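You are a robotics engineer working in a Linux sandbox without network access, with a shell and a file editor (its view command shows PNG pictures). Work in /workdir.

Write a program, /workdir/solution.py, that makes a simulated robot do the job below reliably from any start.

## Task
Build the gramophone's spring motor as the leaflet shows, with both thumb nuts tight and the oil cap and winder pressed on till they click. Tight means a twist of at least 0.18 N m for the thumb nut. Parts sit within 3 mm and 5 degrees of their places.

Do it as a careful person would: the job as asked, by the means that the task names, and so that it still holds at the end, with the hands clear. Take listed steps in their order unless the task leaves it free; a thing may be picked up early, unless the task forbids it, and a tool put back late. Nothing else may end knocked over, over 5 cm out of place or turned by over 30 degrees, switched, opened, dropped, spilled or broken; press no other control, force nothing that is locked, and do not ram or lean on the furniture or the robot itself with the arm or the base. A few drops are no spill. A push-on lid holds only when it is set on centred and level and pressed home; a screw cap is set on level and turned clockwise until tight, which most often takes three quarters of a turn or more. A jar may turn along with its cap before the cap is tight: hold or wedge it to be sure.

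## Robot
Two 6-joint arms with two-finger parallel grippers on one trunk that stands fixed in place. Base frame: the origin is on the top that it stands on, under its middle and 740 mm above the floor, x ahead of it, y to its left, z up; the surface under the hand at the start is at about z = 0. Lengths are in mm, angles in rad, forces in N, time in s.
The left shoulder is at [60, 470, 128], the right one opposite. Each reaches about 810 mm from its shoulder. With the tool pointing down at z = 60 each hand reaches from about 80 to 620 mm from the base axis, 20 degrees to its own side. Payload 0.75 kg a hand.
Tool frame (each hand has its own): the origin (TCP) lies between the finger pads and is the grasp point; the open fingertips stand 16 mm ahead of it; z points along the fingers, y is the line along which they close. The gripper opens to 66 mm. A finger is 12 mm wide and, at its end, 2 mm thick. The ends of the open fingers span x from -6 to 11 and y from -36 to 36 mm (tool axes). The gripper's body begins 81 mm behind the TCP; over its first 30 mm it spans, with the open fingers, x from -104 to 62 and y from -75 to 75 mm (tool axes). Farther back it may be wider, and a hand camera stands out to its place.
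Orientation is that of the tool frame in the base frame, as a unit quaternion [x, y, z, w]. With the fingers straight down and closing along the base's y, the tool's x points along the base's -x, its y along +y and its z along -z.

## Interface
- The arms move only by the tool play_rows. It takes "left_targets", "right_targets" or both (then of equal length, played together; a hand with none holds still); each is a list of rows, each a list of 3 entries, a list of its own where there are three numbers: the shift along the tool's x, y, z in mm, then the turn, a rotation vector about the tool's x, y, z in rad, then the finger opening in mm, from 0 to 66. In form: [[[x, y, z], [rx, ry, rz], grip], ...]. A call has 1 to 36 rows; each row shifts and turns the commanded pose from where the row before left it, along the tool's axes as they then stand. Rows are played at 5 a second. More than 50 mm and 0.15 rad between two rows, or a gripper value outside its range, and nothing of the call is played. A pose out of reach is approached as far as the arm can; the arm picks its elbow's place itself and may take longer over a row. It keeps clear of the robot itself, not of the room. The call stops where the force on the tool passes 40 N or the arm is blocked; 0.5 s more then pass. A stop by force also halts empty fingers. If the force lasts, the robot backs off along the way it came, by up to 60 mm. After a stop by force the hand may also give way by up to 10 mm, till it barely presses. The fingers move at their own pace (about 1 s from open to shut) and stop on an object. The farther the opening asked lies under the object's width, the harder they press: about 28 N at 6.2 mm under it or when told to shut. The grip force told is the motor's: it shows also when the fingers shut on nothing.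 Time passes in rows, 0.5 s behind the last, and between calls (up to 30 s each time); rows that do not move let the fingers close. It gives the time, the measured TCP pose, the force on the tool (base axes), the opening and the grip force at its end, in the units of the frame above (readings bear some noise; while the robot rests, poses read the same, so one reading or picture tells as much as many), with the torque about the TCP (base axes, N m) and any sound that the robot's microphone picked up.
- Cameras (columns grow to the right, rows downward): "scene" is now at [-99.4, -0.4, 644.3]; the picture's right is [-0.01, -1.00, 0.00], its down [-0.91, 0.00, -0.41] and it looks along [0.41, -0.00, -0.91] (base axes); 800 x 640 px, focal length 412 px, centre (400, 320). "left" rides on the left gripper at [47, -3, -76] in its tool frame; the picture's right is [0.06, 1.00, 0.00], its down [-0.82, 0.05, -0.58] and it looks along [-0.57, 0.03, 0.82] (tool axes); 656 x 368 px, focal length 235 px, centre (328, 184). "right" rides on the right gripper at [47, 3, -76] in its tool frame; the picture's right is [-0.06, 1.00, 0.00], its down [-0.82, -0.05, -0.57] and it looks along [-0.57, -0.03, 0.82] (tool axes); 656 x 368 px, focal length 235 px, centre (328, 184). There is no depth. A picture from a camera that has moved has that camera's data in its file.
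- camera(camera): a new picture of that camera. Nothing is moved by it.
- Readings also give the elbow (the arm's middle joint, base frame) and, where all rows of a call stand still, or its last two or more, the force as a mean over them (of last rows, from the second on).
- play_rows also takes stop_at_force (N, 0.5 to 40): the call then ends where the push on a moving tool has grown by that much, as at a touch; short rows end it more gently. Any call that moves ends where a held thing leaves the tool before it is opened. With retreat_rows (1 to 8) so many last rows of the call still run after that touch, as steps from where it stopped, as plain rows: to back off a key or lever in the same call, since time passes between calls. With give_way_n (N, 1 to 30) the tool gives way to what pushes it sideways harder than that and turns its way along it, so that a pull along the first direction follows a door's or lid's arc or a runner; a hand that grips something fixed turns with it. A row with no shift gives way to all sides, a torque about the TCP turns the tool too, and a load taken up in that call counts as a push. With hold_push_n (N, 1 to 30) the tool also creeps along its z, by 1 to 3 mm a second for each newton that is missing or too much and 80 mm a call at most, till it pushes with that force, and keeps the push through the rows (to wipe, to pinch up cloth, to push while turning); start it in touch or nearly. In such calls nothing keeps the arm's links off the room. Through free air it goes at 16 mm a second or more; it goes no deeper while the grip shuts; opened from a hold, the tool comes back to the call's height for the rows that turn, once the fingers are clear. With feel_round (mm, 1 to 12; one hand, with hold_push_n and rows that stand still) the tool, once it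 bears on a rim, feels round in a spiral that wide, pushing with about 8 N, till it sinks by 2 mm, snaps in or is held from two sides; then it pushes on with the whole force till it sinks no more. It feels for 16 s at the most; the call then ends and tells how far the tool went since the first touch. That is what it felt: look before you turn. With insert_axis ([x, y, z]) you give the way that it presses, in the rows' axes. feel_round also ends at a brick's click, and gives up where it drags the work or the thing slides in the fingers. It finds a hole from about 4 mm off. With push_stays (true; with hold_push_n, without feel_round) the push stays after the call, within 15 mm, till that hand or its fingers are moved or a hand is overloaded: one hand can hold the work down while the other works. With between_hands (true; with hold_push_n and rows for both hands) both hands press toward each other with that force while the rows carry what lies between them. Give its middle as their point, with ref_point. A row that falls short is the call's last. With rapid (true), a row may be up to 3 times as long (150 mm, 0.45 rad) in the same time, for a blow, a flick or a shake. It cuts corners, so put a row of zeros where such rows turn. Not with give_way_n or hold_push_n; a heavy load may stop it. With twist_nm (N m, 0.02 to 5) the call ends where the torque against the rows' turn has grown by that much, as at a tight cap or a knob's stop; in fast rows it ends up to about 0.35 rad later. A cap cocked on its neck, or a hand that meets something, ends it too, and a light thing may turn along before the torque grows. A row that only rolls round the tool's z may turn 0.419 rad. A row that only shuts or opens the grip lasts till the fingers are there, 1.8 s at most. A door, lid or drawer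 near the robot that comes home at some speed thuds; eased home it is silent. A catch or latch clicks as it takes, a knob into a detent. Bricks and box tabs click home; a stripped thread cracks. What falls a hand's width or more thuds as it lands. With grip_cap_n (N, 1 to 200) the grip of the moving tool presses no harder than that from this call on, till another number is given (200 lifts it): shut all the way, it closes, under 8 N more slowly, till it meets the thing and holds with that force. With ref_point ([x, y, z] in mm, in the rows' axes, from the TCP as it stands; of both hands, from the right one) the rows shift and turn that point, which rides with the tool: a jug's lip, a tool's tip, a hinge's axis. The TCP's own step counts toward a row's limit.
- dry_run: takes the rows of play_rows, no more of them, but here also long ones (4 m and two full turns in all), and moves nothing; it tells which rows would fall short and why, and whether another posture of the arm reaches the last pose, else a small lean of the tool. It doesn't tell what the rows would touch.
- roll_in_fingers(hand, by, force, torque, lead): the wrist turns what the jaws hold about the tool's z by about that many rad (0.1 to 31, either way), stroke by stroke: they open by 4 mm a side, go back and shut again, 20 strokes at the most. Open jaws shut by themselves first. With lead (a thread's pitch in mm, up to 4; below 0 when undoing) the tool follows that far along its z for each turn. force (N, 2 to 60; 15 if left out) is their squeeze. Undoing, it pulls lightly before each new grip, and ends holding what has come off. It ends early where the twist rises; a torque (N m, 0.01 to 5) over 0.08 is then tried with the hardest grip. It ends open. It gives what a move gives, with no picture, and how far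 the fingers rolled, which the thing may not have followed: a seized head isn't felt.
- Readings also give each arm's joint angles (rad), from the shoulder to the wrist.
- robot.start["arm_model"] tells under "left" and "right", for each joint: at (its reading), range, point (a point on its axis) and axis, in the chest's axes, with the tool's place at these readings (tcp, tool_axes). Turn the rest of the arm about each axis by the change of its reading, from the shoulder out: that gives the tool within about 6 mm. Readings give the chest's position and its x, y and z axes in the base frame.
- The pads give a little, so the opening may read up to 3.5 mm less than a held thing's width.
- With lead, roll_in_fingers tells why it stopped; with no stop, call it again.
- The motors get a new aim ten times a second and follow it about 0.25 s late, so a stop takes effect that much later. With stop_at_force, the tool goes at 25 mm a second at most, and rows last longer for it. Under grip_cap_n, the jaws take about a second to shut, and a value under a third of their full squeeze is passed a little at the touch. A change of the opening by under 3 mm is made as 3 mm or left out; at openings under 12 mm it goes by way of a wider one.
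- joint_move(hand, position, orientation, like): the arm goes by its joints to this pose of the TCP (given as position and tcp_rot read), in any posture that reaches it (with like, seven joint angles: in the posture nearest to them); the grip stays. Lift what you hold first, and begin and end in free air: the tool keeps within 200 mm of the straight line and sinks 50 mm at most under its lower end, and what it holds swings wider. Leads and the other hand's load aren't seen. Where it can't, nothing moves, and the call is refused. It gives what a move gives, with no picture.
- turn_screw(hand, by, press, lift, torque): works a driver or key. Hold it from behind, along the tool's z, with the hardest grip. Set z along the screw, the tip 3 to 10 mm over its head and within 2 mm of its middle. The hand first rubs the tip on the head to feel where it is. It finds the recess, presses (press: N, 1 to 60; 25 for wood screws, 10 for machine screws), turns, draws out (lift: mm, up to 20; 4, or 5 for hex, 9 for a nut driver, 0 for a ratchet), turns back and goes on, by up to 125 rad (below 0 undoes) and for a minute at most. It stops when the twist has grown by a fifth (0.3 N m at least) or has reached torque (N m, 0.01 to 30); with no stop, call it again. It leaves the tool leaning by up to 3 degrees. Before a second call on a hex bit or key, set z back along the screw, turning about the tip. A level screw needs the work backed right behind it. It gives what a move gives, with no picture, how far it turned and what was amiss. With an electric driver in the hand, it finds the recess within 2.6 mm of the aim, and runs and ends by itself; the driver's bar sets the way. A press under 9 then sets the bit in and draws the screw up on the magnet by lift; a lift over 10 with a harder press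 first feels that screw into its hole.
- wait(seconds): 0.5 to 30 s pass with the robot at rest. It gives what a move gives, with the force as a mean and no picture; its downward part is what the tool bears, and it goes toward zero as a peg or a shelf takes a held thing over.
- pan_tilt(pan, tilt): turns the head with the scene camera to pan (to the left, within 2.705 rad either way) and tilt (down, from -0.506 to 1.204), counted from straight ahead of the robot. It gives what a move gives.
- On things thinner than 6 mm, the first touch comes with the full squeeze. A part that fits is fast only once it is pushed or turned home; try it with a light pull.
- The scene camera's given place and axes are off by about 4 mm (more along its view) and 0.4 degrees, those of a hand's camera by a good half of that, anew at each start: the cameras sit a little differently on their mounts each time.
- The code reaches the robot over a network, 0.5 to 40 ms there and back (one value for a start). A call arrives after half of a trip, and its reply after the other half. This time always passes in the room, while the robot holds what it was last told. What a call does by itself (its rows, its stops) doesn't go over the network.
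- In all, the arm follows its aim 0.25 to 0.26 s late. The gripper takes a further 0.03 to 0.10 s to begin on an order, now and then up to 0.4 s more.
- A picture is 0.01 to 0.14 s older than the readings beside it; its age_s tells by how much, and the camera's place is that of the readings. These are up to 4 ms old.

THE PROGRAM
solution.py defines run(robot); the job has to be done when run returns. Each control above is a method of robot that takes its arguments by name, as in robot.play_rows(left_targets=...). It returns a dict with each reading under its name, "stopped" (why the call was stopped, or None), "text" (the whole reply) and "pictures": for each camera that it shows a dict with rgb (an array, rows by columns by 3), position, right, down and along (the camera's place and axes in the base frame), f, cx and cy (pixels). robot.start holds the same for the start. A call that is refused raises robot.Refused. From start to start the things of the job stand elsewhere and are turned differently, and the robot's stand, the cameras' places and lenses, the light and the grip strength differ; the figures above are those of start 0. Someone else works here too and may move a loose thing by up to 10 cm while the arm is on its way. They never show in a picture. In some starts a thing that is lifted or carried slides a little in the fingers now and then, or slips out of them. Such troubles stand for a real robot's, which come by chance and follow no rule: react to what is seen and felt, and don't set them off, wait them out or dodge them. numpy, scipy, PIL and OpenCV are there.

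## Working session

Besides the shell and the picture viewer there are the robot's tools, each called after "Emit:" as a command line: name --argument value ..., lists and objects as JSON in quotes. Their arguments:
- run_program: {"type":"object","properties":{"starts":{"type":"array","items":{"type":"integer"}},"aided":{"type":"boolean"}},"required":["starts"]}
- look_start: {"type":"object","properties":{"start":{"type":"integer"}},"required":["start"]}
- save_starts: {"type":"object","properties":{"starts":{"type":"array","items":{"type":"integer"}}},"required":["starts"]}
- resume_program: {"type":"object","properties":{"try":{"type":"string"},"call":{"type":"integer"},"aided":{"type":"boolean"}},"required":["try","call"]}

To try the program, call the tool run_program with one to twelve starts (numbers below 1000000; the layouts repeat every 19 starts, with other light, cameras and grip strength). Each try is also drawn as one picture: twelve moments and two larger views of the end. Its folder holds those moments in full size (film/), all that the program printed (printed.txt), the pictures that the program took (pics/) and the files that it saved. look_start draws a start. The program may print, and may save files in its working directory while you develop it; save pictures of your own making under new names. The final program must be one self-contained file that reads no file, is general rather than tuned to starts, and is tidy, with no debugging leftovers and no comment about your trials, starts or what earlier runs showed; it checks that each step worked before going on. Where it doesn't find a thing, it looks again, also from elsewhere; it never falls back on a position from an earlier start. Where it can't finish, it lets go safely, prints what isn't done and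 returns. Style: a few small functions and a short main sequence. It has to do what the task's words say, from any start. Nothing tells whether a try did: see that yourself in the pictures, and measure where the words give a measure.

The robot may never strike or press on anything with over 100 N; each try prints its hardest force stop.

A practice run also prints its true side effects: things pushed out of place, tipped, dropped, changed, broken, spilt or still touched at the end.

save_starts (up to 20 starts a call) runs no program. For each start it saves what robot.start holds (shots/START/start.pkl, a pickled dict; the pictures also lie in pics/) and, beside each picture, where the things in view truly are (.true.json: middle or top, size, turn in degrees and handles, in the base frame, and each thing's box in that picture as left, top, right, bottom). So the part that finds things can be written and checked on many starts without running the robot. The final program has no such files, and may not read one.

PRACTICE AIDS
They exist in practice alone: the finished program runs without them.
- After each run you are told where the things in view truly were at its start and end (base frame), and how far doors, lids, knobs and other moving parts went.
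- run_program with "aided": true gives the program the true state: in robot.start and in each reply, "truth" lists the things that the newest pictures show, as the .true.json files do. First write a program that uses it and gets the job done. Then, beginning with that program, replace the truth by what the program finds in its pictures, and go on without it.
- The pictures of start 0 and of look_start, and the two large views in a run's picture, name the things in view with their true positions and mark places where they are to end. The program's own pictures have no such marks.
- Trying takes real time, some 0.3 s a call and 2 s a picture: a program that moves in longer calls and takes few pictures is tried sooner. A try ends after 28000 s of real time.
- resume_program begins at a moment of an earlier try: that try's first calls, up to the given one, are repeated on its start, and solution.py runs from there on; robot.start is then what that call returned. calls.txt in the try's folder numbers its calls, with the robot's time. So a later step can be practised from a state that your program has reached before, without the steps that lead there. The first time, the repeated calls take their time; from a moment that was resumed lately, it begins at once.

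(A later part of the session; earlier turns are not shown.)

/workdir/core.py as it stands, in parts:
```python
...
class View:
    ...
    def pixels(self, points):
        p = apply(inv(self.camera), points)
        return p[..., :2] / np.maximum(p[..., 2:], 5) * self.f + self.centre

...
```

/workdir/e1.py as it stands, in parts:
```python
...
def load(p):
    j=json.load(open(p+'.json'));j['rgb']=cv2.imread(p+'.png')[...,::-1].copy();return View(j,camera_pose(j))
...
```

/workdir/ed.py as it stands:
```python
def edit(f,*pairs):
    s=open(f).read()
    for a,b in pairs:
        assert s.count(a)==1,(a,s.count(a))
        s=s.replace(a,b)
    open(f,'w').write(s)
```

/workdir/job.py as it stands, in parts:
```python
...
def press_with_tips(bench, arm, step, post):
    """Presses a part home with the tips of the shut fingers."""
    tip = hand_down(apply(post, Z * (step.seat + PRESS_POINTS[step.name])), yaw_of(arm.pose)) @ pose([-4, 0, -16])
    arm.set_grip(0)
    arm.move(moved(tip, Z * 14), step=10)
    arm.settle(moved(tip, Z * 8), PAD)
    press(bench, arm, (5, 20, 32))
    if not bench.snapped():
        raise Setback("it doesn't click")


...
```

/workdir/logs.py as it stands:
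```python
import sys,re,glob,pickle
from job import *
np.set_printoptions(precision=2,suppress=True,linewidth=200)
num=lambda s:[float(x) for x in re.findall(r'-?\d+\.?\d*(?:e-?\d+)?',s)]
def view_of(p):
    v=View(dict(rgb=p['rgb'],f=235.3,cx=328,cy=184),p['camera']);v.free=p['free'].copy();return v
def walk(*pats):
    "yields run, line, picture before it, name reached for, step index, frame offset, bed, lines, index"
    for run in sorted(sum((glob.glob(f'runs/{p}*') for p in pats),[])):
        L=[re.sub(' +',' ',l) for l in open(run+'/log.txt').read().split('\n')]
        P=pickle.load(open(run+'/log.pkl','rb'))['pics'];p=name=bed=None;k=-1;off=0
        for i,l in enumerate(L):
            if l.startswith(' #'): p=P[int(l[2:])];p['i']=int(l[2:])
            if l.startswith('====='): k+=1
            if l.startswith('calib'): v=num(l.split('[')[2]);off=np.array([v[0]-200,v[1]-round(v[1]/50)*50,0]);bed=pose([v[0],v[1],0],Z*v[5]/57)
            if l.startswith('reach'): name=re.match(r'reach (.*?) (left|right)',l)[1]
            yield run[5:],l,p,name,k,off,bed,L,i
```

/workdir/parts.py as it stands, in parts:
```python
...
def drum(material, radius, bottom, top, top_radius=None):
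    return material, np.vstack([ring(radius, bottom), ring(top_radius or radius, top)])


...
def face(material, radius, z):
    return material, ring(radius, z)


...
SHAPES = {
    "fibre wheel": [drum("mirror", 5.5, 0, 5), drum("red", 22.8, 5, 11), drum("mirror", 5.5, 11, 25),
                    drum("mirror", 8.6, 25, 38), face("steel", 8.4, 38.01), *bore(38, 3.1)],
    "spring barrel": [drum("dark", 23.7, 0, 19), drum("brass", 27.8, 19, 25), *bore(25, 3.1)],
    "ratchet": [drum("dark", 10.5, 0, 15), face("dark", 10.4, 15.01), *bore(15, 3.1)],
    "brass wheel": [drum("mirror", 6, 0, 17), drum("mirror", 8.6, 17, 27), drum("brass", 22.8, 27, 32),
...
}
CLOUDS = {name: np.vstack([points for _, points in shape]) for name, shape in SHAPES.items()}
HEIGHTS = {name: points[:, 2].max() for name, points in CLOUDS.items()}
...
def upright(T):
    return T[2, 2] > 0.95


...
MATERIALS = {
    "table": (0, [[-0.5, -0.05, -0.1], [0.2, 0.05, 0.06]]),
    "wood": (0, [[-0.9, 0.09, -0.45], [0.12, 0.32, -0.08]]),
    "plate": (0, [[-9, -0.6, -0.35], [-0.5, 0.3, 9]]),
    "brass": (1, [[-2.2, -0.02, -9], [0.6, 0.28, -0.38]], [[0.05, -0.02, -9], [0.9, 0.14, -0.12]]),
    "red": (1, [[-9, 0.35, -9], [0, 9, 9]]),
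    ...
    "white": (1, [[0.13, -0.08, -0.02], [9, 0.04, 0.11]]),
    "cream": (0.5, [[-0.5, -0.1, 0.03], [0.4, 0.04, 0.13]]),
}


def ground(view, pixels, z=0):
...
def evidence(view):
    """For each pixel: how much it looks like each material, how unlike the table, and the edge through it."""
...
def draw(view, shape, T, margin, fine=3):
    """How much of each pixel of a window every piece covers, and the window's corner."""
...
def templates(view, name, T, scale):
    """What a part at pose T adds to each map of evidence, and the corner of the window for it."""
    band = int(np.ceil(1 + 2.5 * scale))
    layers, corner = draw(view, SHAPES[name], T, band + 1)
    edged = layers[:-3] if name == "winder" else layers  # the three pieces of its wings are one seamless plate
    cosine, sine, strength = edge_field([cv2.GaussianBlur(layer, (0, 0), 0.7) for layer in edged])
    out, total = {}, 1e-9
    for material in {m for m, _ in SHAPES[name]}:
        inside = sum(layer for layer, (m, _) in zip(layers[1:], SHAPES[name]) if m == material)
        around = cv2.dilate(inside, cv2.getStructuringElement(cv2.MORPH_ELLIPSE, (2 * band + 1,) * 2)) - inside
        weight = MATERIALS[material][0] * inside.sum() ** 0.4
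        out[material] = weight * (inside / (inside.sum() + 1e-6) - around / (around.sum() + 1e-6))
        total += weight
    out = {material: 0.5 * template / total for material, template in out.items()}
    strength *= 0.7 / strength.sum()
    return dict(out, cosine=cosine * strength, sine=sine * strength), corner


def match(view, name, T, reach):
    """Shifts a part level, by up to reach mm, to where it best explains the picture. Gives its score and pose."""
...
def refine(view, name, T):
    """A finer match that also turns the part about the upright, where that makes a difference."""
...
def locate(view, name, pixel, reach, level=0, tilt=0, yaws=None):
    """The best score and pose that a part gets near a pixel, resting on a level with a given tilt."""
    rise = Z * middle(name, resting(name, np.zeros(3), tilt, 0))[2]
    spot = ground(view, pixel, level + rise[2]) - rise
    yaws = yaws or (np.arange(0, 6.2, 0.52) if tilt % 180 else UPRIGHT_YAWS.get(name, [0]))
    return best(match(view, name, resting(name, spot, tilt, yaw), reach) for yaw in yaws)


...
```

View /workdir/w/m.png

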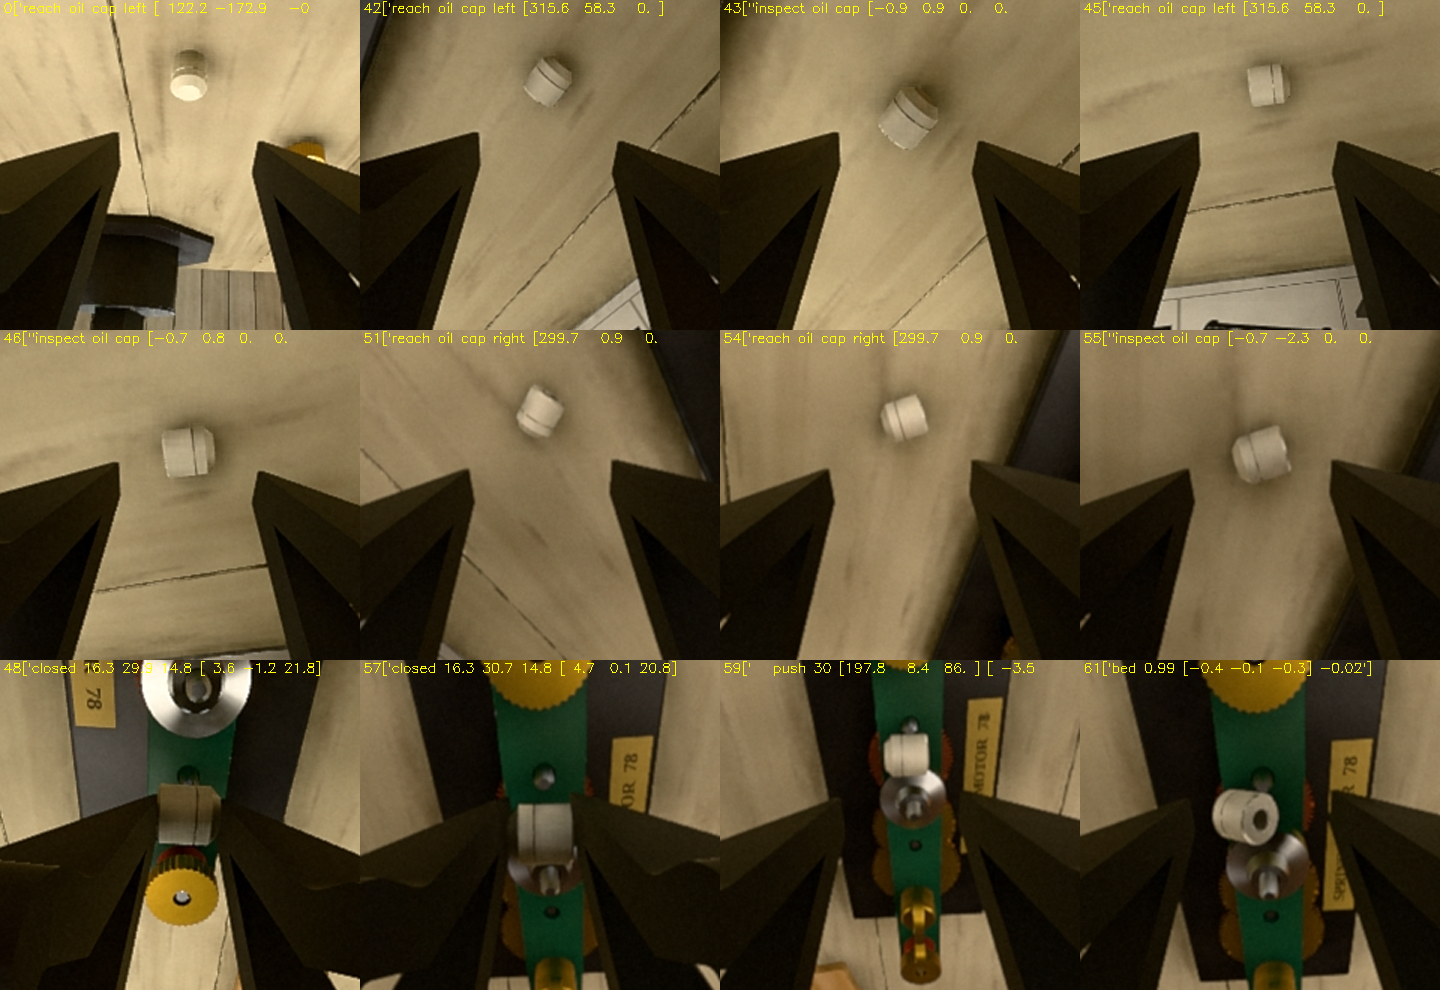

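```bash
cd /workdir && sed -i 's/press(bench, arm, (5, 20, 32))/press(bench, arm, (5, 20, 30))/' job.py && sed -n '225,471p' core.py
```

```text
    stiffness = np.diag(1 / np.array(spread, float) ** 2)
    T = prior if start is None else start
    for reach in reaches:
        points = outline(apply(inv(T), view.camera[:3, 3]))
        targets, normals, weight, visible = view.edges(T, points, reach)
        for softness in (0.6, 0.4, 0.25, 0.25):
            local = inv(view.camera) @ T
            p = apply(local, points[:, :3])
            p[:, 2] = np.maximum(p[:, 2], 5)
            miss = ((p[:, :2] / p[:, 2:] * view.f + view.centre - targets) * normals).sum(1)
            g = np.c_[normals, -(normals * p[:, :2]).sum(1) / p[:, 2]] * view.f / p[:, 2:] @ local[:3, :3]
            J = np.c_[g, np.cross(points[:, :3], g)]
            w = weight / (1 + (miss / (reach * softness * 1.5)) ** 2) ** 2 / (0.5 * reach) ** 2
            information = J.T @ (J * w[:, None])
            pull = J.T @ (w * miss) + stiffness @ twist_of(inv(prior) @ T)
            T = T @ twist(-np.linalg.solve(information + stiffness, pull))
    found = (weight * (abs(miss) < 1)).sum() / max(visible.sum(), 0.2 * len(points))
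    return T, information, found


# ---------------------------------------------------------------- the arms

JOINTS = [0, 1, 3, 4, 5, 6]


def reading_pose(reply, side):
    return pose(reply[side + "_position"], Rotation.from_quat(reply[side + "_tcp_rot"]).as_rotvec())


def camera_pose(picture):
    T = pose(picture["position"])
    T[:3, :3] = Rotation.from_matrix(np.c_[picture["right"], picture["down"], picture["along"]]).as_matrix()
    return T


class Arm:
    """One arm with its hand camera. Poses are true ones: the joints' zero errors are taken out."""

    def __init__(self, robot, side):
        self.robot, self.side = robot, side
        model, chest = robot.start["arm_model"][side], np.array(robot.start["chest position"])
        self.home = np.array(model["at"])[JOINTS]
        self.points = np.array(model["point"])[JOINTS] + chest
        self.axes = unit(np.array(model["axis"])[JOINTS])
        self.limits = np.array(model["range"])[JOINTS]
        self.tool = pose(model["tcp"] + chest, Rotation.from_matrix(np.transpose(model["tool_axes"])).as_rotvec())
        self.shoulder = self.points[1]
        self.sign = np.sign(self.shoulder[1])
        self.mount = inv(reading_pose(robot.start, side)) @ camera_pose(robot.start["pictures"][side])
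        self.zero = np.zeros(6)
        self.held, self.hold, self.width, self.rest = None, None, None, None
        self.sounds, self.elbow_room = "", 25.0
        self.read(robot.start)
        self.aim, self.grip = self.q + self.friction(self.q)[0], 66.0

    def chain(self, q):
        """Tool pose and Jacobian at true joint angles q."""
        T, axes, points = np.eye(4), [], []
        for axis, point, angle in zip(self.axes, self.points, q - self.home):
            axes.append(T[:3, :3] @ axis)
            points.append(apply(T, point))
            turn = pose(turn=axis * angle)
            turn[:3, 3] = point - turn[:3, :3] @ point
            T = T @ turn
        T = T @ self.tool
        return T, np.vstack([np.cross(axes, T[:3, 3] - points).T, np.transpose(axes)])

    def solve(self, goal, q=None):
        """True joint angles for a pose, near q or else in the plainest posture; None if it is out of reach."""
        if q is None:
            outward = unit((apply(goal, -200 * Z) - self.shoulder) * [1, 1, 0])
            pitch = np.arctan2(goal[:3, 2] @ outward, -goal[2, 2])
            swing, roll = self.sign * np.array([-heading(outward), wrap(yaw_of(goal) - heading(outward))])
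            q = np.array([swing, 0.1, 1.6, 0, 1.44 - pitch, roll])
        for _ in range(25):
            T, J = self.chain(q)
            miss = gap(T, goal)
            if norm(miss * [1, 1, 1, 200, 200, 200]) < 0.01:
                inside = (q > self.limits[:, 0] + 0.05) & (q < self.limits[:, 1] - 0.05)
                return q if inside.all() else None
            change = np.linalg.lstsq(J, miss, rcond=None)[0]
            q = q + change / max(1, abs(change).max() / 0.3)
        return None

    def elbow_fits(self, q):
        """Whether the elbow, which swings out behind the shoulder when the hand is near, keeps within its room."""
        swing, lift = (pose(turn=axis * angle) for axis, angle in zip(self.axes[:2], q - self.home))
        return self.sign * apply(swing @ lift, self.points[2] - self.shoulder)[1] < self.elbow_room

    def friction(self, q):
        """Middle and half width of the band within which a joint's aim can lie without moving it."""
        load = norm((self.chain(q)[0][:3, 3] - self.shoulder)[:2]) / 490
        return np.array([[0, -19.5 * load, -4.5, 0, 0, 0], [3, 15.5 * load, 5, 4, 4, 4]]) / 1000

    def read(self, reply):
        q = np.array(reply[self.side + "_joint angles"])[JOINTS]
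        T, J = self.chain(q)
        miss = reply[self.side + "_position"] - T[:3, 3]
        self.q = q + J[:3].T @ np.linalg.solve(J[:3] @ J[:3].T + 200 ** 2 * np.eye(3), miss)
        self.opening, self.torque = reply[self.side + "_opening"], reply[self.side + "_wrist_torque"][2]
        self.sounds += str(reply.get("heard") or "")
        self.force = np.array(reply[self.side + "_contact_force"])  #dev
        self.reply = reply  #dev
        if reply.get("heard"): note('HEARD', reply["heard"])  #dev

    @property
    def pose(self):
        return self.chain(self.q + self.zero)[0]

    def aim_for(self, q, change):
        """The aim that brings the joints to true angles q when they get there by the given change."""
        middle, half = self.friction(q)
        return q - self.zero + middle + half * np.clip(change / 0.002, -1, 1)

    def sync(self, aim=None):
        """Gives the motors an absolute aim, by default the present pose, so that rows start from a known one."""
        self.aim = self.aim_for(self.q + self.zero, 0) if aim is None else aim
        T = self.chain(self.aim)[0]
        try:
            self.read(self.robot.joint_move(
                hand=self.side, position=T[:3, 3].tolist(), like=np.insert(self.aim, 2, 0).tolist(),
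                orientation=Rotation.from_matrix(T[:3, :3]).as_quat().tolist()))
        except self.robot.Refused:
            note('sync refused')  #dev
            self.aim = self.q

    def rows(self, aims, step, turn_step):
        poses = [self.chain(self.aim)[0]]
        for aim in aims:
            poses += between(poses[-1], self.chain(aim)[0], step, turn_step)
        steps = [inv(a) @ b for a, b in zip(poses, poses[1:])]
        return [[s[:3, 3].tolist(), turn_of(s).tolist(), self.grip] for s in steps]

    def call(self, rows, **options):
        """Plays rows. Gives why they were stopped, if they were."""
        try:
            reply = self.robot.play_rows(**{self.side + "_targets": rows}, **options)
        except self.robot.Refused as refusal:
            raise Setback(refusal) from refusal
        self.read(reply)
        return reply["stopped"]

    def play(self, aims, **options):
        """Plays joint aims, as the motors count them."""
        rows = self.rows(aims, 48, 0.145)
        for i in range(0, len(rows), 36):
            stopped = self.call(rows[i:i + 36], **options)
            if stopped:
                self.sync()
                raise Setback(stopped)
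        self.aim = aims[-1]

    def push(self, force, seconds, **options):
        """Lets the tool creep along its fingers until it presses with a force."""
        self.call([[[0, 0, 0], [0, 0, 0], self.grip]] * int(5 * seconds), hold_push_n=force, **options)
        note('   push', force, self.pose[:3, 3], self.force, str(self.reply['stopped'])[30:90])  #dev

    def roll(self, angle, **options):
        """Rolls the hand alone, clockwise as seen along its fingers. Gives why it was stopped, if it was."""
        count = int(abs(angle) / 0.41) + 1
        stopped = self.call([[[0, 0, 0], [0, 0, angle / count], self.grip]] * count, **options)
        self.aim = self.aim - np.eye(6)[5] * self.sign * angle
        if stopped:
            self.sync(np.r_[self.aim[:5], self.q[5]])
        return stopped

    def allows(self, path):
        """Whether the arm can follow a path of true joint angles without meeting the robot itself."""
        picks = np.unique(np.linspace(0, len(path) - 1, 30).round().astype(int))
        rows = self.rows([path[i] - self.zero for i in picks], 999, 9)
        return "short" not in self.robot.dry_run(**{self.side + "_targets": rows})["text"]

    def straight(self, q, goals, step=30):
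        """The joints' path from q along straight lines through the goals; None if it leaves the reach."""
        path = [q]
        for goal in goals:
            for waypoint in between(self.chain(path[-1])[0], goal, step):
                path.append(self.solve(waypoint, path[-1]))
                if path[-1] is None:
                    return None
        return path

    def sweep(self, a, b):
        """The path on which all joints turn evenly from a to b."""
        speed = np.max([abs(self.chain(q)[1] @ (b - a)) / [30, 30, 30, 0.1, 0.1, 0.1] for q in (a, b)])
        return list(np.linspace(a, b, int(speed) + 2))

    def follow(self, path):
        self.play([self.aim_for(b, b - a) for a, b in zip(path, path[1:])])

    def move(self, goal, step=30):
        path = self.straight(self.q + self.zero, [goal], step)
        if path is None:
            raise Setback("a pose is out of the arm's reach")
        self.follow(path)

    def settle(self, goal, point=(0, 0, 0), lateral=0.6, vertical=1.5, tries=12):
        """Brings a point of the tool to where the goal has it; small sideways misses are left to the light joints."""
        goal, extra = goal @ pose(point), np.zeros(6)
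        for _ in range(tries):
            T, J = self.chain(self.q + self.zero)
            J[:3] += np.cross(J[3:].T, T[:3, :3] @ point).T
            miss = gap(T @ pose(point), goal)
            coarse = abs(miss[2]) > vertical or norm(miss[3:]) > 0.02
            if not coarse and norm(miss[:2]) < lateral:
                break
            joints = [0, 1, 2, 3, 4, 5] if coarse else [0, 3, 4]
            weights = np.array([1, 1, coarse, 60, 60, 60])
            wanted = np.zeros(6)
            wanted[joints] = np.linalg.lstsq(J[:, joints] * weights[:, None], miss * weights, rcond=None)[0]
            wanted *= abs(wanted) * (norm(J[:3], axis=0) + 50) > (0.7 if coarse else 0.3)
            extra, before = np.where(extra * wanted > 0, extra, 0), self.q
            self.play([self.aim_for(self.q + self.zero + wanted, wanted * 99) + extra])
            extra += (abs(self.q - before) < 0.4 * abs(wanted)) * np.sign(wanted) * 0.0015
        if _ == tries - 1: note('settle gave up', miss[:3])  #dev

    def sink(self, depth):
        """Lowers the tool by the shoulder alone, so that the other joints stay as they have settled."""
        lever = -self.chain(self.q + self.zero)[1][2, 1]
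        aim = self.aim.copy()
        aim[1] = self.q[1] + self.friction(self.q)[:, 1].sum()
        self.play([aim + np.eye(6)[1] * d / lever for d in np.linspace(0, depth, int(depth / 4) + 2)[1:]])

    def set_grip(self, opening, force=200):
        self.grip = float(np.clip(opening, 0, 66))
        self.play([self.aim], grip_cap_n=force)

    def look(self):
        """The hand camera's picture, without the fingers."""
        reply, tool = self.robot.camera(camera=self.side), self.pose
        view = View(reply["pictures"][self.side], tool @ self.mount)
        for a, b, c, d in (view.pixels(apply(tool, f)) for f in finger_points(self.opening)):
            knuckle = a + (b - a) * 0.25
            edge = knuckle + (knuckle - view.centre) * [9, 0]
            view.hide(np.array([d, c, b, knuckle, edge, [edge[0], d[1] + 99]]))
        PICS.append(dict(tag=str(LOG[-1:])[:60], side=self.side, rgb=view.rgb, camera=view.camera, tool=self.pose, q=self.q, opening=self.opening, truth=reply.get('truth'), free=view.free.copy(), hold=self.hold, held=self.held))  #dev
        LOG.append(f'   #{len(PICS) - 1}')  #dev
        return view

    def find_fingers(self):
        """Corrects the camera's place on the hand by the fingers that it sees."""
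        view = View(self.robot.camera(camera=self.side)["pictures"][self.side], self.mount)
        T, _, found = fit(view, np.eye(4), lambda eye: finger_outline(self.opening),
                          [3, 3, 3, 0.003, 0.003, 0.003], (14, 10, 6, 4, 2, 2))
        if found > 0.5:
            self.mount = inv(T) @ self.mount
        note('fingers', found, T[:3, 3])  #dev
```

```bash
cd /workdir && python3 - <<'E'
import glob,re,collections,numpy as np
D=collections.defaultdict(list)
for f in sorted(glob.glob('runs/0[2-4]*/log.txt')):
    if int(f[5:8])<25: continue
    for l in open(f):
        m=re.match(r'mounted (.*?) (-?\d\.\d+) \[(.*?)\]',l)
        if m:
            g=[float(x) for x in m[3].split()]
            D[m[1]].append((float(m[2]),np.hypot(*g[:2]),f[5:-8]))
for k,v in D.items():
    v.sort(key=lambda t:-t[1]);print(k,len(v),[(a,round(b,1),c) for a,b,c in v[:5]], 'min scores',sorted(a for a,_,_ in v)[:5])
print()
for f in sorted(glob.glob('runs/0[2-4]*/log.txt')):
    if int(f[5:8])<25: continue
    for l in open(f):
        m=re.match(r'in hand (-?\d\.\d+)',l)
E
```

```text
fibre wheel 44 [(0.56, np.float64(2.0), '038_start151'), (0.59, np.float64(1.9), '025_start56'), (0.63, np.float64(1.3), '025_start55'), (0.55, np.float64(1.3), '025_start57'), (0.56, np.float64(1.3), '038_start137')] min scores [0.54, 0.55, 0.55, 0.56, 0.56]
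spring barrel 44 [(0.58, np.float64(1.6), '025_start56'), (0.68, np.float64(1.6), '025_start61'), (0.59, np.float64(1.5), '031_start102'), (0.62, np.float64(1.4), '025_start60'), (0.71, np.float64(1.3), '025_start57')] min scores [0.55, 0.57, 0.58, 0.59, 0.6]
ratchet 44 [(0.55, np.float64(1.5), '025_start61'), (0.62, np.float64(1.4), '025_start55'), (0.56, np.float64(1.3), '031_start118'), (0.57, np.float64(1.2), '031_start115'), (0.56, np.float64(1.2), '035_start46')] min scores [0.51, 0.55, 0.55, 0.55, 0.56]
brass wheel 45 [(0.08, np.float64(10.0), '031_start113'), (0.48, np.float64(3.3), '025_start56'), (0.53, np.float64(2.5), '038_start151'), (0.53, np.float64(2.4), '025_start72'), (0.57, np.float64(2.2), '025_start55')] min scores [0.08, 0.47, 0.47, 0.48, 0.51]
governor 47 [(0.07, np.float64(5.1), '031_start114'), (0.45, np.float64(2.0), '025_start57'), (0.33, np.float64(1.6), '025_start60'), (0.43, np.float64(1.5), '028_start102'), (0.59, np.float64(1.4), '025_start51')] min scores [0.07, 0.33, 0.35, 0.36, 0.36]
pillar 86 [(0.31, np.float64(4.6), '025_start56'), (0.45, np.float64(4.0), '025_start58'), (0.43, np.float64(3.9), '031_start107'), (0.57, np.float64(3.0), '025_start43'), (0.47, np.float64(2.9), '038_start149')] min scores [0.31, 0.35, 0.37, 0.38, 0.39]
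motor bridge 43 [(0.39, np.float64(4.2), '025_start56'), (0.39, np.float64(1.4), '035_start120'), (0.4, np.float64(1.3), '025_start60'), (0.41, np.float64(1.2), '025_start55'), (0.41, np.float64(1.2), '035_start122')] min scores [0.36, 0.38, 0.38, 0.39, 0.39]
rubber cushion 92 [(0.37, np.float64(13.7), '025_start60'), (0.17, np.float64(7.9), '038_start137'), (0.24, np.float64(6.7), '035_start2'), (0.13, np.float64(5.8), '035_start119'), (0.69, np.float64(3.2), '025_start60')] min scores [0.13, 0.17, 0.24, 0.37, 0.69]
thumb nut 81 [(0.71, np.float64(3.1), '025_start56'), (0.74, np.float64(3.0), '038_start151'), (0.78, np.float64(2.9), '025_start57'), (0.77, np.float64(2.8), '025_start43'), (0.78, np.float64(2.8), '025_start55')] min scores [0.18, 0.69, 0.7, 0.71, 0.71]
winder 40 [(0.78, np.float64(2.5), '031_start102'), (0.82, np.float64(1.7), '025_start47'), (0.82, np.float64(1.5), '025_start56'), (0.83, np.float64(1.2), '031_start115'), (0.82, np.float64(1.2), '035_start115')] min scores [0.71, 0.75, 0.75, 0.76, 0.77]
turntable hub 40 [(0.47, np.float64(1.5), '025_start56'), (0.48, np.float64(0.8), '031_start115'), (0.49, np.float64(0.8), '038_start151'), (0.47, np.float64(0.8), '025_start72'), (0.47, np.float64(0.8), '035_start122')] min scores [0.44, 0.45, 0.46, 0.46, 0.47]
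oil cap 42 [(0.22, np.float64(11.5), '048_start139'), (0.41, np.float64(8.1), '048_start139'), (0.14, np.float64(6.6), '048_start139'), (0.77, np.float64(1.2), '025_start56'), (0.78, np.float64(1.1), '038_start151')] min scores [0.14, 0.22, 0.41, 0.58, 0.58]
```

```bash
cd /workdir && cat > h1.py <<'E'
from logs import *
import parts
D=[]
for run,l,p,name,k,off,bed,L,i in walk('031','035','038','048'):
    if l.startswith('inspect oil cap'):
        r=[x for x in L[:i] if x.startswith('reach oil cap')][-1]
        v=num(r.split('[')[1].split(']')[0])
        t=[t for t in p['truth'] or [] if t['name']=='oil cap']
        if t: D.append((run,p['i'],dict(rgb=p['rgb'],camera=p['camera'],free=p['free']),np.array(v),t[0]['tilt']))
pickle.dump(D,open('w/caps.pkl','wb'));print(len(D),[(d[0],d[1],d[4]) for d in D if d[4]>5])
E
python3 h1.py; cat > h2.py <<'E'
from logs import *
import parts
D=pickle.load(open('w/caps.pkl','rb'))
V=[]
for run,i,p,v,tilt in D:
    w=view_of(p);w.maps=evidence(w);V.append(w)
def trial(tag,shape):
    SHAPES['oil cap']=shape
    out=[]
    for (run,i,p,v,tilt),w in zip(D,V):
        px=w.pixels(v+Z*8)
        s=[refine(w,'oil cap',locate(w,'oil cap',px,16,v[2],t)[1])[0] for t in (0,90)]
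        out.append((tilt,*s))
    o=np.array(out);up,ly=o[o[:,0]<5],o[o[:,0]>5]
    print(tag,'upright: score min/med',up[:,1].min().round(2),np.median(up[:,1]).round(2),'margin',np.sort(up[:,1]-up[:,2])[:4],'| lying',ly[:,2],'margin',ly[:,2]-ly[:,1])
if __name__=='__main__':
    H=face("hole", 3.1, -0.01)
    trial('now',[drum("cream", 8, 0, 14), drum("white", 8, 14, 17, 5.5), H])
    trial('groove',[drum("cream", 8, 0, 10.5),drum("cream", 8, 10.5, 14), drum("white", 8, 14, 17, 5.5), H])
    trial('nohole',[drum("cream", 8, 0, 10.5),drum("cream", 8, 10.5, 14), drum("white", 8, 14, 17, 5.5)])
    trial('nohole nogroove',[drum("cream", 8, 0, 14), drum("white", 8, 14, 17, 5.5)])
    trial('face',[drum("cream", 8, 0, 10.5),drum("cream", 8, 10.5, 14), drum("cream", 8, 14, 17, 5.5),face("white",5.5,17.01)])
    trial('allcream',[drum("cream", 8, 0, 10.5),drum("cream", 8, 10.5, 14), drum("cream", 8, 14, 17, 5.5)])
    trial('allcream2',[drum("cream", 8, 0, 10.5),drum("cream", 8, 10.5, 14), drum("cream", 8, 14, 17, 5.5),face("cream",5.5,17.01)])
E
python3 h2.py
```

```text
38 [('048_start139', 42, 90), ('048_start139', 45, 90), ('048_start139', 51, 90), ('048_start139', 54, 87)]
now upright: score min/med 0.5 0.64 margin [0.05 0.19 0.22 0.25] | lying [0.32 0.42 0.39 0.4 ] margin [-0.17 -0.11 -0.22 -0.19]
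groove upright: score min/med 0.46 0.63 margin [0.03 0.2  0.28 0.28] | lying [0.32 0.35 0.35 0.37] margin [-0.17 -0.19 -0.26 -0.22]
nohole upright: score min/med 0.46 0.63 margin [0.03 0.21 0.26 0.28] | lying [0.32 0.35 0.38 0.38] margin [-0.17 -0.19 -0.23 -0.21]
nohole nogroove upright: score min/med 0.5 0.64 margin [0.05 0.17 0.2  0.24] | lying [0.36 0.42 0.41 0.41] margin [-0.12 -0.11 -0.2  -0.18]
face upright: score min/med 0.36 0.46 margin [0.1  0.11 0.12 0.14] | lying [0.41 0.48 0.37 0.41] margin [0.04 0.1  0.   0.05]
allcream upright: score min/med 0.23 0.36 margin [-0.    0.03  0.04  0.04] | lying [0.49 0.49 0.38 0.42] margin [0.07 0.09 0.09 0.12]
allcream2 upright: score min/med 0.21 0.32 margin [-0.01 -0.01 -0.    0.02] | lying [0.49 0.49 0.38 0.42] margin [0.11 0.15 0.11 0.16]
```

```bash
cd /workdir && cat > h3.py <<'E'
from logs import *
import parts
MATERIALS['pale']=(1,*MATERIALS['white'][1:],*MATERIALS['cream'][1:])
MATERIALS['pale2']=(1,[[-0.5,-0.1,0.02],[9,0.04,0.15]])
MATERIALS['pale3']=(1,[[-0.8,-0.1,0.0],[9,0.05,0.2]])
D=pickle.load(open('w/caps.pkl','rb'))
V=[]
for run,i,p,v,tilt in D:
    w=view_of(p);w.maps=evidence(w);V.append(w)
H=face("hole", 3.1, -0.01)
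NOW=SHAPES['oil cap']
def sc(shape,t):
    SHAPES['oil cap']=shape
    return np.array([refine(w,'oil cap',locate(w,'oil cap',w.pixels(d[3]+Z*8),16,d[3][2],t)[1])[0] for d,w in zip(D,V)])
ly=np.array([d[4]>5 for d in D])
def rep(tag,u,l): print(tag,'upright',u[~ly].min().round(2),np.median(u[~ly]).round(2),'margin',np.sort((u-l)[~ly])[:4],'| lying',l[ly],'margin',(l-u)[ly])
U=sc(NOW,0)
for m in ('pale','pale2','pale3'):
    A=[drum(m, 8, 0, 10.5),drum(m, 8, 10.5, 14), drum(m, 8, 14, 17, 5.5),face(m,5.5,17.01)]
    B=[drum(m, 8, 0, 14), drum(m, 8, 14, 17, 5.5),face(m,5.5,17.01)]
    C=[drum(m, 8, 0, 14), drum(m, 8, 14, 17, 5.5)]
    for n,s in (('A',A),('B',B),('C',C)):
        l=sc(s,90);rep(m+n+' vs now',U,l);rep(m+n+' both  ',sc(s,0),l)
E
python3 h3.py
```

```text
paleA vs now upright 0.5 0.64 margin [0.12 0.12 0.15 0.15] | lying [0.54 0.59 0.61 0.64] margin [0.06 0.05 0.01 0.05]
paleA both   upright 0.34 0.53 margin [-0.02  0.01  0.04  0.04] | lying [0.54 0.59 0.61 0.64] margin [0.1  0.14 0.15 0.19]
paleB vs now upright 0.5 0.64 margin [0.07 0.1  0.11 0.11] | lying [0.55 0.62 0.66 0.69] margin [0.06 0.08 0.05 0.1 ]
paleB both   upright 0.38 0.53 margin [-0.03 -0.   -0.    0.01] | lying [0.55 0.62 0.66 0.69] margin [0.1  0.17 0.2  0.23]
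paleC vs now upright 0.5 0.64 margin [0.07 0.09 0.1  0.11] | lying [0.54 0.62 0.66 0.69] margin [0.06 0.08 0.05 0.1 ]
paleC both   upright 0.39 0.56 margin [-0.03  0.03  0.04  0.05] | lying [0.54 0.62 0.66 0.69] margin [0.05 0.12 0.13 0.16]
pale2A vs now upright 0.5 0.64 margin [0.19 0.24 0.27 0.28] | lying [0.49 0.5  0.42 0.49] margin [ 0.01 -0.04 -0.18 -0.1 ]
pale2A both   upright 0.21 0.34 margin [-0.01 -0.    0.01  0.01] | lying [0.49 0.5  0.42 0.49] margin [0.11 0.15 0.13 0.18]
pale2B vs now upright 0.5 0.64 margin [0.19 0.21 0.21 0.24] | lying [0.49 0.53 0.47 0.53] margin [ 0.01 -0.01 -0.14 -0.06]
pale2B both   upright 0.22 0.33 margin [-0.04 -0.03 -0.03 -0.02] | lying [0.49 0.53 0.47 0.53] margin [0.11 0.18 0.17 0.22]
pale2C vs now upright 0.5 0.64 margin [0.18 0.21 0.21 0.23] | lying [0.49 0.53 0.47 0.53] margin [ 0.01 -0.01 -0.14 -0.06]
pale2C both   upright 0.26 0.37 margin [-0.01  0.    0.01  0.01] | lying [0.49 0.53 0.47 0.53] margin [0.07 0.12 0.15 0.16]
pale3A vs now upright 0.5 0.64 margin [0.21 0.22 0.28 0.29] | lying [0.45 0.45 0.4  0.46] margin [-0.04 -0.08 -0.21 -0.13]
pale3A both   upright 0.21 0.32 margin [-0.01 -0.   -0.    0.  ] | lying [0.45 0.45 0.4  0.46] margin [0.11 0.14 0.12 0.17]
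pale3B vs now upright 0.5 0.64 margin [0.19 0.2  0.23 0.24] | lying [0.45 0.48 0.44 0.5 ] margin [-0.04 -0.05 -0.16 -0.09]
pale3B both   upright 0.21 0.31 margin [-0.06 -0.03 -0.03 -0.03] | lying [0.45 0.48 0.44 0.5 ] margin [0.11 0.17 0.16 0.21]
pale3C vs now upright 0.5 0.64 margin [0.19 0.2  0.23 0.23] | lying [0.44 0.48 0.44 0.5 ] margin [-0.04 -0.05 -0.16 -0.09]
pale3C both   upright 0.26 0.36 margin [-0.02 -0.02  0.02  0.02] | lying [0.44 0.48 0.44 0.5 ] margin [0.07 0.12 0.13 0.15]
```

```bash
cd /workdir && mkdir -p bak/c10a && cp core.py parts.py calib.py room.py job.py bak/c10a/ && for f in g5 g6 g7 a22; do echo "--- $f"; cat $f.py; done; nproc
```

```text
--- g5
import glob,re,sys
for f in sorted(glob.glob('runs/0[2-9]*_*/log.txt')):
    if int(f[5:8])<int(sys.argv[1]): continue
    L=[re.sub(' +',' ',l).replace('[ ','[') for l in open(f).read().split('\n')];step='';off=[0,0,0]
    for i,l in enumerate(L):
        if l.startswith('====='): step=l[6:]
        if l.startswith('calib'): bx,by=map(float,l.split('[')[2].split()[:2]); off=[bx-200,by-round(by/50)*50,0]
        if l.startswith('in hand') and step.startswith('rubber'):
            t=l.split();sc=t[2];d=l.split('[')[1].split()[:2]
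            m=re.search(r'\(\[(.*)\], (\d+)\)',l);tr=([round(float(x)+o) for x,o in zip(m[1].split(','),off)],m[2]) if m else None
            o=[]
            for k in L[i+1:i+16]:
                if k.startswith('====='):break
                if k.startswith(('sunk','felt')): o.append(k[:4]+k.split('[')[1].split()[2])
                if k.startswith('on axis'): o.append('ax'+k.split('cushion')[1].split('(')[0]+k.split(',')[-1])
                if k.startswith('SETBACK'): o.append('!!'+k[8:50]);break
            print(f[5:-8].replace('start',''),sc,*d,tr and tr[1],*o)
--- g6
import pickle,json,glob,sys
from job import *
np.set_printoptions(precision=2, suppress=True, linewidth=200)
b=pickle.load(open('runs/039_start142/stuck.pkl','rb'));arm=b.arms[0]
name='rubber cushion'
tiles=[]
for i in (515,524,529,593,653,656,729,737,741):
    f=glob.glob(f'runs/042_start164/pics/{i}_*.png')[0];c=json.load(open(f[:-3]+'json'));c['rgb']=cv2.imread(f)[...,::-1].copy()
    tool=hand_down([200,100,18 if i in (515,729) else 110],np.pi/2)
    view=View(c,tool@arm.mount)
    op=42 if i in (515,729) else 16
    for a, b_, c_, d in (view.pixels(apply(tool, f)) for f in finger_points(op)):
        knuckle = a + (b_ - a) * 0.25
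        edge = knuckle + (knuckle - view.centre) * [9, 0]
        view.hide(np.array([d, c_, b_, knuckle, edge, [edge[0], d[1] + 99]]))
    hold=inv(hand_down(Z*6,0)@pose(-PAD));out=[]
    for tilt in (-45,-30,-15,0,15,30,45,70,90):
        mid=pose(middle(name,hold));h=mid@pose(turn=Y*np.radians(tilt))@inv(mid)@hold
        s,T=match(view,name,match(view,name,tool@h,8)[1],3);out.append(f'{tilt}:{s:.2f}/{(middle(name,inv(tool)@T))[0]:.1f}')
    print(i,*out)
    tiles.append(np.uint8(255*(cv2.resize(cv2.imread(f)[100:200,278:378],None,fx=3,fy=3,interpolation=cv2.INTER_CUBIC)/255.)**0.6))
cv2.imwrite('w/m.png',np.vstack([np.hstack([tiles[k] for k in (0,1,2)]),np.hstack([tiles[k] for k in (6,7,8)])]))
--- g7
import pickle,glob,sys,re
from job import *
np.set_printoptions(precision=2, suppress=True, linewidth=200)
cv2.setNumThreads(1)
def job(run):
    P=pickle.load(open(run+'/log.pkl','rb'))['pics'];L=open(run+'/log.txt').read().split('\n');out=[];step=None
    def view_of(k):
        p=P[k];v=View(dict(rgb=p['rgb'],f=235.3,cx=328,cy=184),p['camera']);v.free=p['free'].copy();return v
    states={int(f.split('state')[1].split('_')[0]):f for f in glob.glob(run+'/state*')};n=-1
    for i,l in enumerate(L):
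        if l.startswith('====='): n+=1
        if l.startswith('inspect') and l.split(' [')[0][8:] in ('rubber cushion','thumb nut','oil cap'):
            name=l.split(' [')[0][8:];k=int(L[i-1].split('#')[1]);v=view_of(k)
            j=max(j for j in range(i) if L[j].startswith('reach'));pos=np.array(L[j].split('[')[1].split(']')[0].split(),float)
            px=v.pixels(pos+5*Z);s=[refine(v,name,locate(v,name,px,16,0,t)[1])[0] for t in (0,90)]
            out.append(('I',name[:3],round(float(s[0]),2),round(float(s[1]),2)))
        if l.startswith('mounted') and 7<=n<14 and n+1 in states:
            b=pickle.load(open(states[n+1],'rb'));v=view_of(int(L[i-1].split('#')[1]))
            br=b.mounted[7];b.levels=b.levels.copy();b.levels[footprint(apply(br.pose,CLOUDS[br.name]))]=BRIDGE_TOP
            LOG.clear();b.search_bridge(v,STEPS[n+1].name)
            out.append(('S',STEPS[n+1].name[:3]+str(n+1),LOG[0].split(STEPS[n+1].name)[1] if LOG else None))
    return run,out
from multiprocessing import Pool
R=Pool(2).map(job,sorted(glob.glob('runs/038_*')+glob.glob('runs/035_*')[:6]))
for nm in ('rub','thu','oil'): print(nm,sorted((round(o[2]-o[3],2),o[2]) for r,O in R for o in O if o[0]=='I' and o[1]==nm)[:8])
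for k in sorted({o[1] for r,O in R for o in O if o[0]=='S'}): print(k,sorted([o[2] for r,O in R for o in O if o[1]==k and o[2]])[::-1][:3])
--- a22
from data import *
from room import *
import time,types
NAMES=SMALL_PARTS+['pillar','rubber cushion','thumb nut']
def job(a):
    s,v,ts=a;t0=time.time()
    v.maps=evidence(v);arms=[types.SimpleNamespace(shoulder=np.array([60,y,128.]),sign=np.sign(y)) for y in(470,-470)]
    sc,bed=find_bed(v);sl,leaf=find_leaflet(v);fixed=fixtures(robot_feet(arms),leaf);lv=ledges(v,fixed,bed)
    n,lab,st,_=cv2.connectedComponentsWithStats(np.uint8(v.maps['plate']>.5))
    arm=np.isin(lab,[i for i in range(1,n) if st[i,1]<100 and 0<1 and st[i,4]>1500]);v.maps['odd']*=1-cv2.dilate(np.uint8(arm),disc(4))
    B=find_bridge(v,fixed,lv)
    F=sightings(v,fixed,lv,robot_feet(arms)+bed_solids(bed)+[apply(b.pose,CLOUDS[b.name]) for b in B],list(dict.fromkeys(NAMES)))
    I,extra=share_out(F,NAMES);I+=B
    im=v.rgb[...,::-1].copy();out=[f'MISS leaflet {sl:.2f}']*int(sl<.2);errs=[];low=[]
    off=np.median([min(((middle(i.name,i.pose)-t['centre'])[:2] for i in I),key=norm) for t in ts],0)
    for t in ts:
        c=[i for i in I if i.name==t['name']];d=[norm((middle(i.name,i.pose)-t['centre'])[:2]-off) for i in c]
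        if not c or min(d)>12: out.append(f"MISS {t['name']} {t['centre'][:2]} {np.round(d)} {[round(i.score,2) for i in c]}");continue
        i=c[np.argmin(d)];errs.append(min(d));low.append((round(i.score,2),i.name[:7]))
        if t['name']=='motor bridge':
            e=np.degrees(wrap(heading(i.pose[:,0])-np.radians(t['yaw'])))
            out+=[f"br {e:.0f}"]*int(abs(e)<178)
        if upright(i.pose)!=(t['tilt']<5): out.append(f"TILT {t['name']}")
        if abs(middle(i.name,i.pose)[2]-t['centre'][2])>4: out.append(f"LEVEL {t['name']}")
    for i in I+extra: cv2.polylines(im,[silhouette(v,apply(i.pose,CLOUDS[i.name]))],True,(255,0,0) if any(i is k for k in I) else (0,0,255))
    for r in F: cv2.circle(im,tuple(np.int32(v.pixels(middle(r[0].name,r[0].pose)))),2,(255,0,255),-1)
    top=from_above(v,im).astype('u1');top[(fixed>0)&(cv2.erode(fixed,disc(1))==0)]=(0,0,255);top[(lv>0)&(cv2.erode(lv,disc(1))==0)]=(0,255,0)
    return f"{s} n{len(F)} e{max(errs+[0]):.0f} {min(low+[(9,)])} {' '.join(out)} {[(e.name[:4],round(e.score,2),*e.pose[:2,3].astype(int).tolist()) for e in extra][:3]} {time.time()-t0:.0f}s",top[::-1,::-1][40:-20,30:-30]
from multiprocessing import Pool
cv2.setNumThreads(1)
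O=Pool(2).map(job,list(scene_views(eval(sys.argv[1]))))
for o in O:
  if any(k in o[0] for k in('MISS','LEVEL','TILT','br ','[(')): print(o[0].replace('np.float64','').replace('np.float32',''))
tile([cv2.resize(o[1],None,fx=1.35,fy=1.35) for o in O][:6],3)

print([int(o[0].split()[1][1:]) for o in O],O[0][0][-4:])
2
```

```bash
cd /workdir && (time python3 a22.py 'range(38)') > w/a22_before.txt 2>&1; python3 - <<'E'
from ed import edit
edit('parts.py',
('''CLOUDS = {name''','''LYING_SHAPES = {"oil cap": [drum("pale", 8, 0, 14), drum("pale", 8, 14, 17, 5.5)]}  # the light falls on its side, not on its top
CLOUDS = {name'''),
('''    "cream": (0.5, [[-0.5, -0.1, 0.03], [0.4, 0.04, 0.13]]),
}
''','''    "cream": (0.5, [[-0.5, -0.1, 0.03], [0.4, 0.04, 0.13]]),
}
MATERIALS["pale"] = 1, MATERIALS["white"][1], MATERIALS["cream"][1]
'''),
('''    layers, corner = draw(view, SHAPES[name], T, band + 1)
''','''    shape = SHAPES[name] if upright(T) else LYING_SHAPES.get(name, SHAPES[name])
    layers, corner = draw(view, shape, T, band + 1)
'''),
('''    for material in {m for m, _ in SHAPES[name]}:
        inside = sum(layer for layer, (m, _) in zip(layers[1:], SHAPES[name]) if m == material)''','''    for material in {m for m, _ in shape}:
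        inside = sum(layer for layer, (m, _) in zip(layers[1:], shape) if m == material)'''))
E
(time python3 a22.py 'range(38)') > w/a22_after.txt 2>&1; cat w/a22_before.txt | cut -c1-220; echo; cat w/a22_after.txt | cut -c1-220
```

```text
Still running in the background as job /tmp/bash_jobs.1000/d0b76d69b30d (pid 13345).
```

```bash
cd /workdir && cat /tmp/bash_jobs.1000/d0b76d69b30d/stdout
```

```text
0 n43 e6 ((0.42), 'turntab')  [('wind', (0.36), 140, 90)] 20s
1 n66 e4 ((0.4), 'oil cap')  [('oil ', (0.36), 530, -290)] 29s
2 n66 e4 ((0.43), 'turntab')  [('oil ', (0.41), 539, 258), ('oil ', (0.38), 652, 299)] 27s
4 n44 e3 ((0.38), 'pillar')  [('ratc', (0.37), 497, -157)] 17s
8 n35 e5 ((0.49), 'governo')  [('pill', (0.37), 550, 215)] 12s
10 n39 e3 ((0.41), 'turntab')  [('pill', (0.38), 517, -226)] 15s
11 n43 e9 ((0.5), 'turntab')  [('pill', (0.37), 472, -148), ('pill', (0.37), 558, 244)] 15s
13 n29 e11 ((0.45), 'oil cap') TILT brass wheel LEVEL brass wheel [] 10s
14 n49 e2 ((0.45), 'turntab')  [('pill', (0.37), 298, -299)] 27s
15 n36 e3 ((0.42), 'oil cap') MISS brass wheel [304.0, 329.0] [13.] [(0.72)] [] 14s
16 n47 e4 ((0.47), 'turntab')  [('rubb', (0.42), 650, -180), ('oil ', (0.37), 632, -195)] 17s
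18 n37 e9 ((0.5), 'pillar') LEVEL governor [('pill', (0.42), 582, -265)] 13s
19 n70 e3 ((0.43), 'turntab')  [('pill', (0.44), 522, -238), ('pill', (0.38), 138, -17), ('wind', (0.37), 136, 103)] 28s
20 n52 e3 ((0.48), 'governo')  [('pill', (0.42), 581, 98), ('pill', (0.39), 435, -283), ('pill', (0.37), 474, -258)] 22s
22 n54 e3 ((0.23), 'governo')  [('ratc', (0.36), 497, -307)] 19s
26 n53 e8 ((0.38), 'turntab')  [('ratc', (0.38), 520, -150)] 18s
27 n32 e8 ((0.51), 'governo')  [('pill', (0.42), 483, -210)] 14s
28 n60 e3 ((0.47), 'turntab')  [('pill', (0.44), 313, -220)] 26s
30 n63 e7 ((0.44), 'turntab')  [('pill', (0.39), 557, 247), ('pill', (0.38), 632, 332), ('ratc', (0.36), 507, -145)] 24s
32 n65 e3 ((0.45), 'oil cap') MISS brass wheel [290.0, -170.0] [14.] [(0.62)] [('pill', (0.37), 604, 156)] 29s
34 n21 e9 ((0.38), 'oil cap') LEVEL brass wheel [] 12s
35 n51 e2 ((0.52), 'turntab')  [('rubb', (0.68), 653, -184)] 21s
36 n67 e3 ((0.45), 'turntab')  [('pill', (0.41), 266, -284), ('pill', (0.36), 561, 173)] 40s
37 n47 e8 ((0.45), 'pillar') LEVEL governor [] 20s
[43, 66, 66, 41, 44, 46, 26, 65, 35, 34, 39, 43, 73, 29, 49, 36, 47, 70, 37, 70, 52, 35, 54, 36, 51, 40, 53, 32, 60, 38, 63, 53, 65, 46, 21, 51, 67, 47]  20s

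real	6m21.217s
user	11m45.588s
sys	0m2.609s

0 n43 e6 ((0.42), 'turntab')  [('wind', (0.36), 140, 90)] 20s
1 n66 e4 ((0.4), 'oil cap')  [('oil ', (0.37), 580, -357), ('oil ', (0.36), 530, -290)] 30s
2 n66 e4 ((0.43), 'turntab')  [('oil ', (0.47), 534, 256), ('oil ', (0.38), 652, 299)] 32s
4 n44 e3 ((0.38), 'pillar')  [('ratc', (0.37), 497, -157)] 15s
5 n46 e4 ((0.31), 'oil cap') TILT oil cap [] 19s
8 n35 e5 ((0.49), 'governo')  [('pill', (0.37), 550, 215)] 15s
10 n39 e3 ((0.41), 'turntab')  [('oil ', (0.45), 662, -240), ('pill', (0.38), 517, -226)] 14s
11 n43 e9 ((0.5), 'turntab')  [('pill', (0.37), 472, -148), ('pill', (0.37), 558, 244)] 14s
13 n29 e11 ((0.45), 'oil cap') TILT brass wheel LEVEL brass wheel [] 8s
14 n49 e2 ((0.45), 'turntab')  [('pill', (0.37), 298, -299)] 18s
15 n36 e3 ((0.42), 'oil cap') MISS brass wheel [304.0, 329.0] [13.] [(0.72)] [] 12s
16 n47 e4 ((0.47), 'turntab')  [('rubb', (0.42), 650, -180), ('oil ', (0.37), 632, -195)] 14s
18 n37 e9 ((0.5), 'pillar') LEVEL governor [('pill', (0.42), 582, -265)] 12s
19 n70 e3 ((0.43), 'turntab')  [('pill', (0.44), 522, -238), ('pill', (0.38), 138, -17), ('wind', (0.37), 136, 103)] 27s
20 n52 e3 ((0.48), 'governo')  [('pill', (0.42), 581, 98), ('pill', (0.39), 435, -283)] 20s
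22 n54 e3 ((0.23), 'governo')  [('ratc', (0.36), 497, -307)] 20s
23 n36 e5 ((0.46), 'pillar') MISS oil cap [341.0, 36.0] [360.] [(0.44)] [('oil ', (0.42), 345, 43)] 13s
26 n53 e8 ((0.38), 'turntab')  [('ratc', (0.38), 520, -150)] 19s
27 n32 e8 ((0.51), 'governo')  [('pill', (0.42), 483, -210)] 16s
28 n60 e3 ((0.47), 'turntab')  [('pill', (0.44), 313, -220)] 30s
30 n63 e7 ((0.44), 'turntab')  [('pill', (0.39), 557, 247), ('pill', (0.38), 632, 332), ('ratc', (0.36), 507, -145)] 25s
32 n65 e3 ((0.45), 'oil cap') MISS brass wheel [290.0, -170.0] [14.] [(0.62)] [('pill', (0.37), 604, 156)] 30s
34 n21 e9 ((0.44), 'oil cap') LEVEL brass wheel TILT oil cap [] 9s
35 n51 e2 ((0.52), 'turntab')  [('rubb', (0.68), 653, -184)] 22s
36 n67 e3 ((0.45), 'turntab')  [('pill', (0.41), 266, -284), ('pill', (0.36), 561, 173)] 30s
37 n47 e8 ((0.45), 'pillar') LEVEL governor [] 20s
[43, 66, 66, 41, 44, 46, 26, 65, 35, 34, 39, 43, 73, 29, 49, 36, 47, 70, 37, 70, 52, 35, 54, 36, 51, 40, 53, 32, 60, 38, 63, 53, 65, 46, 21, 51, 67, 47]  20s

real	6m11.261s
user	11m36.060s
sys	0m2.563s
```

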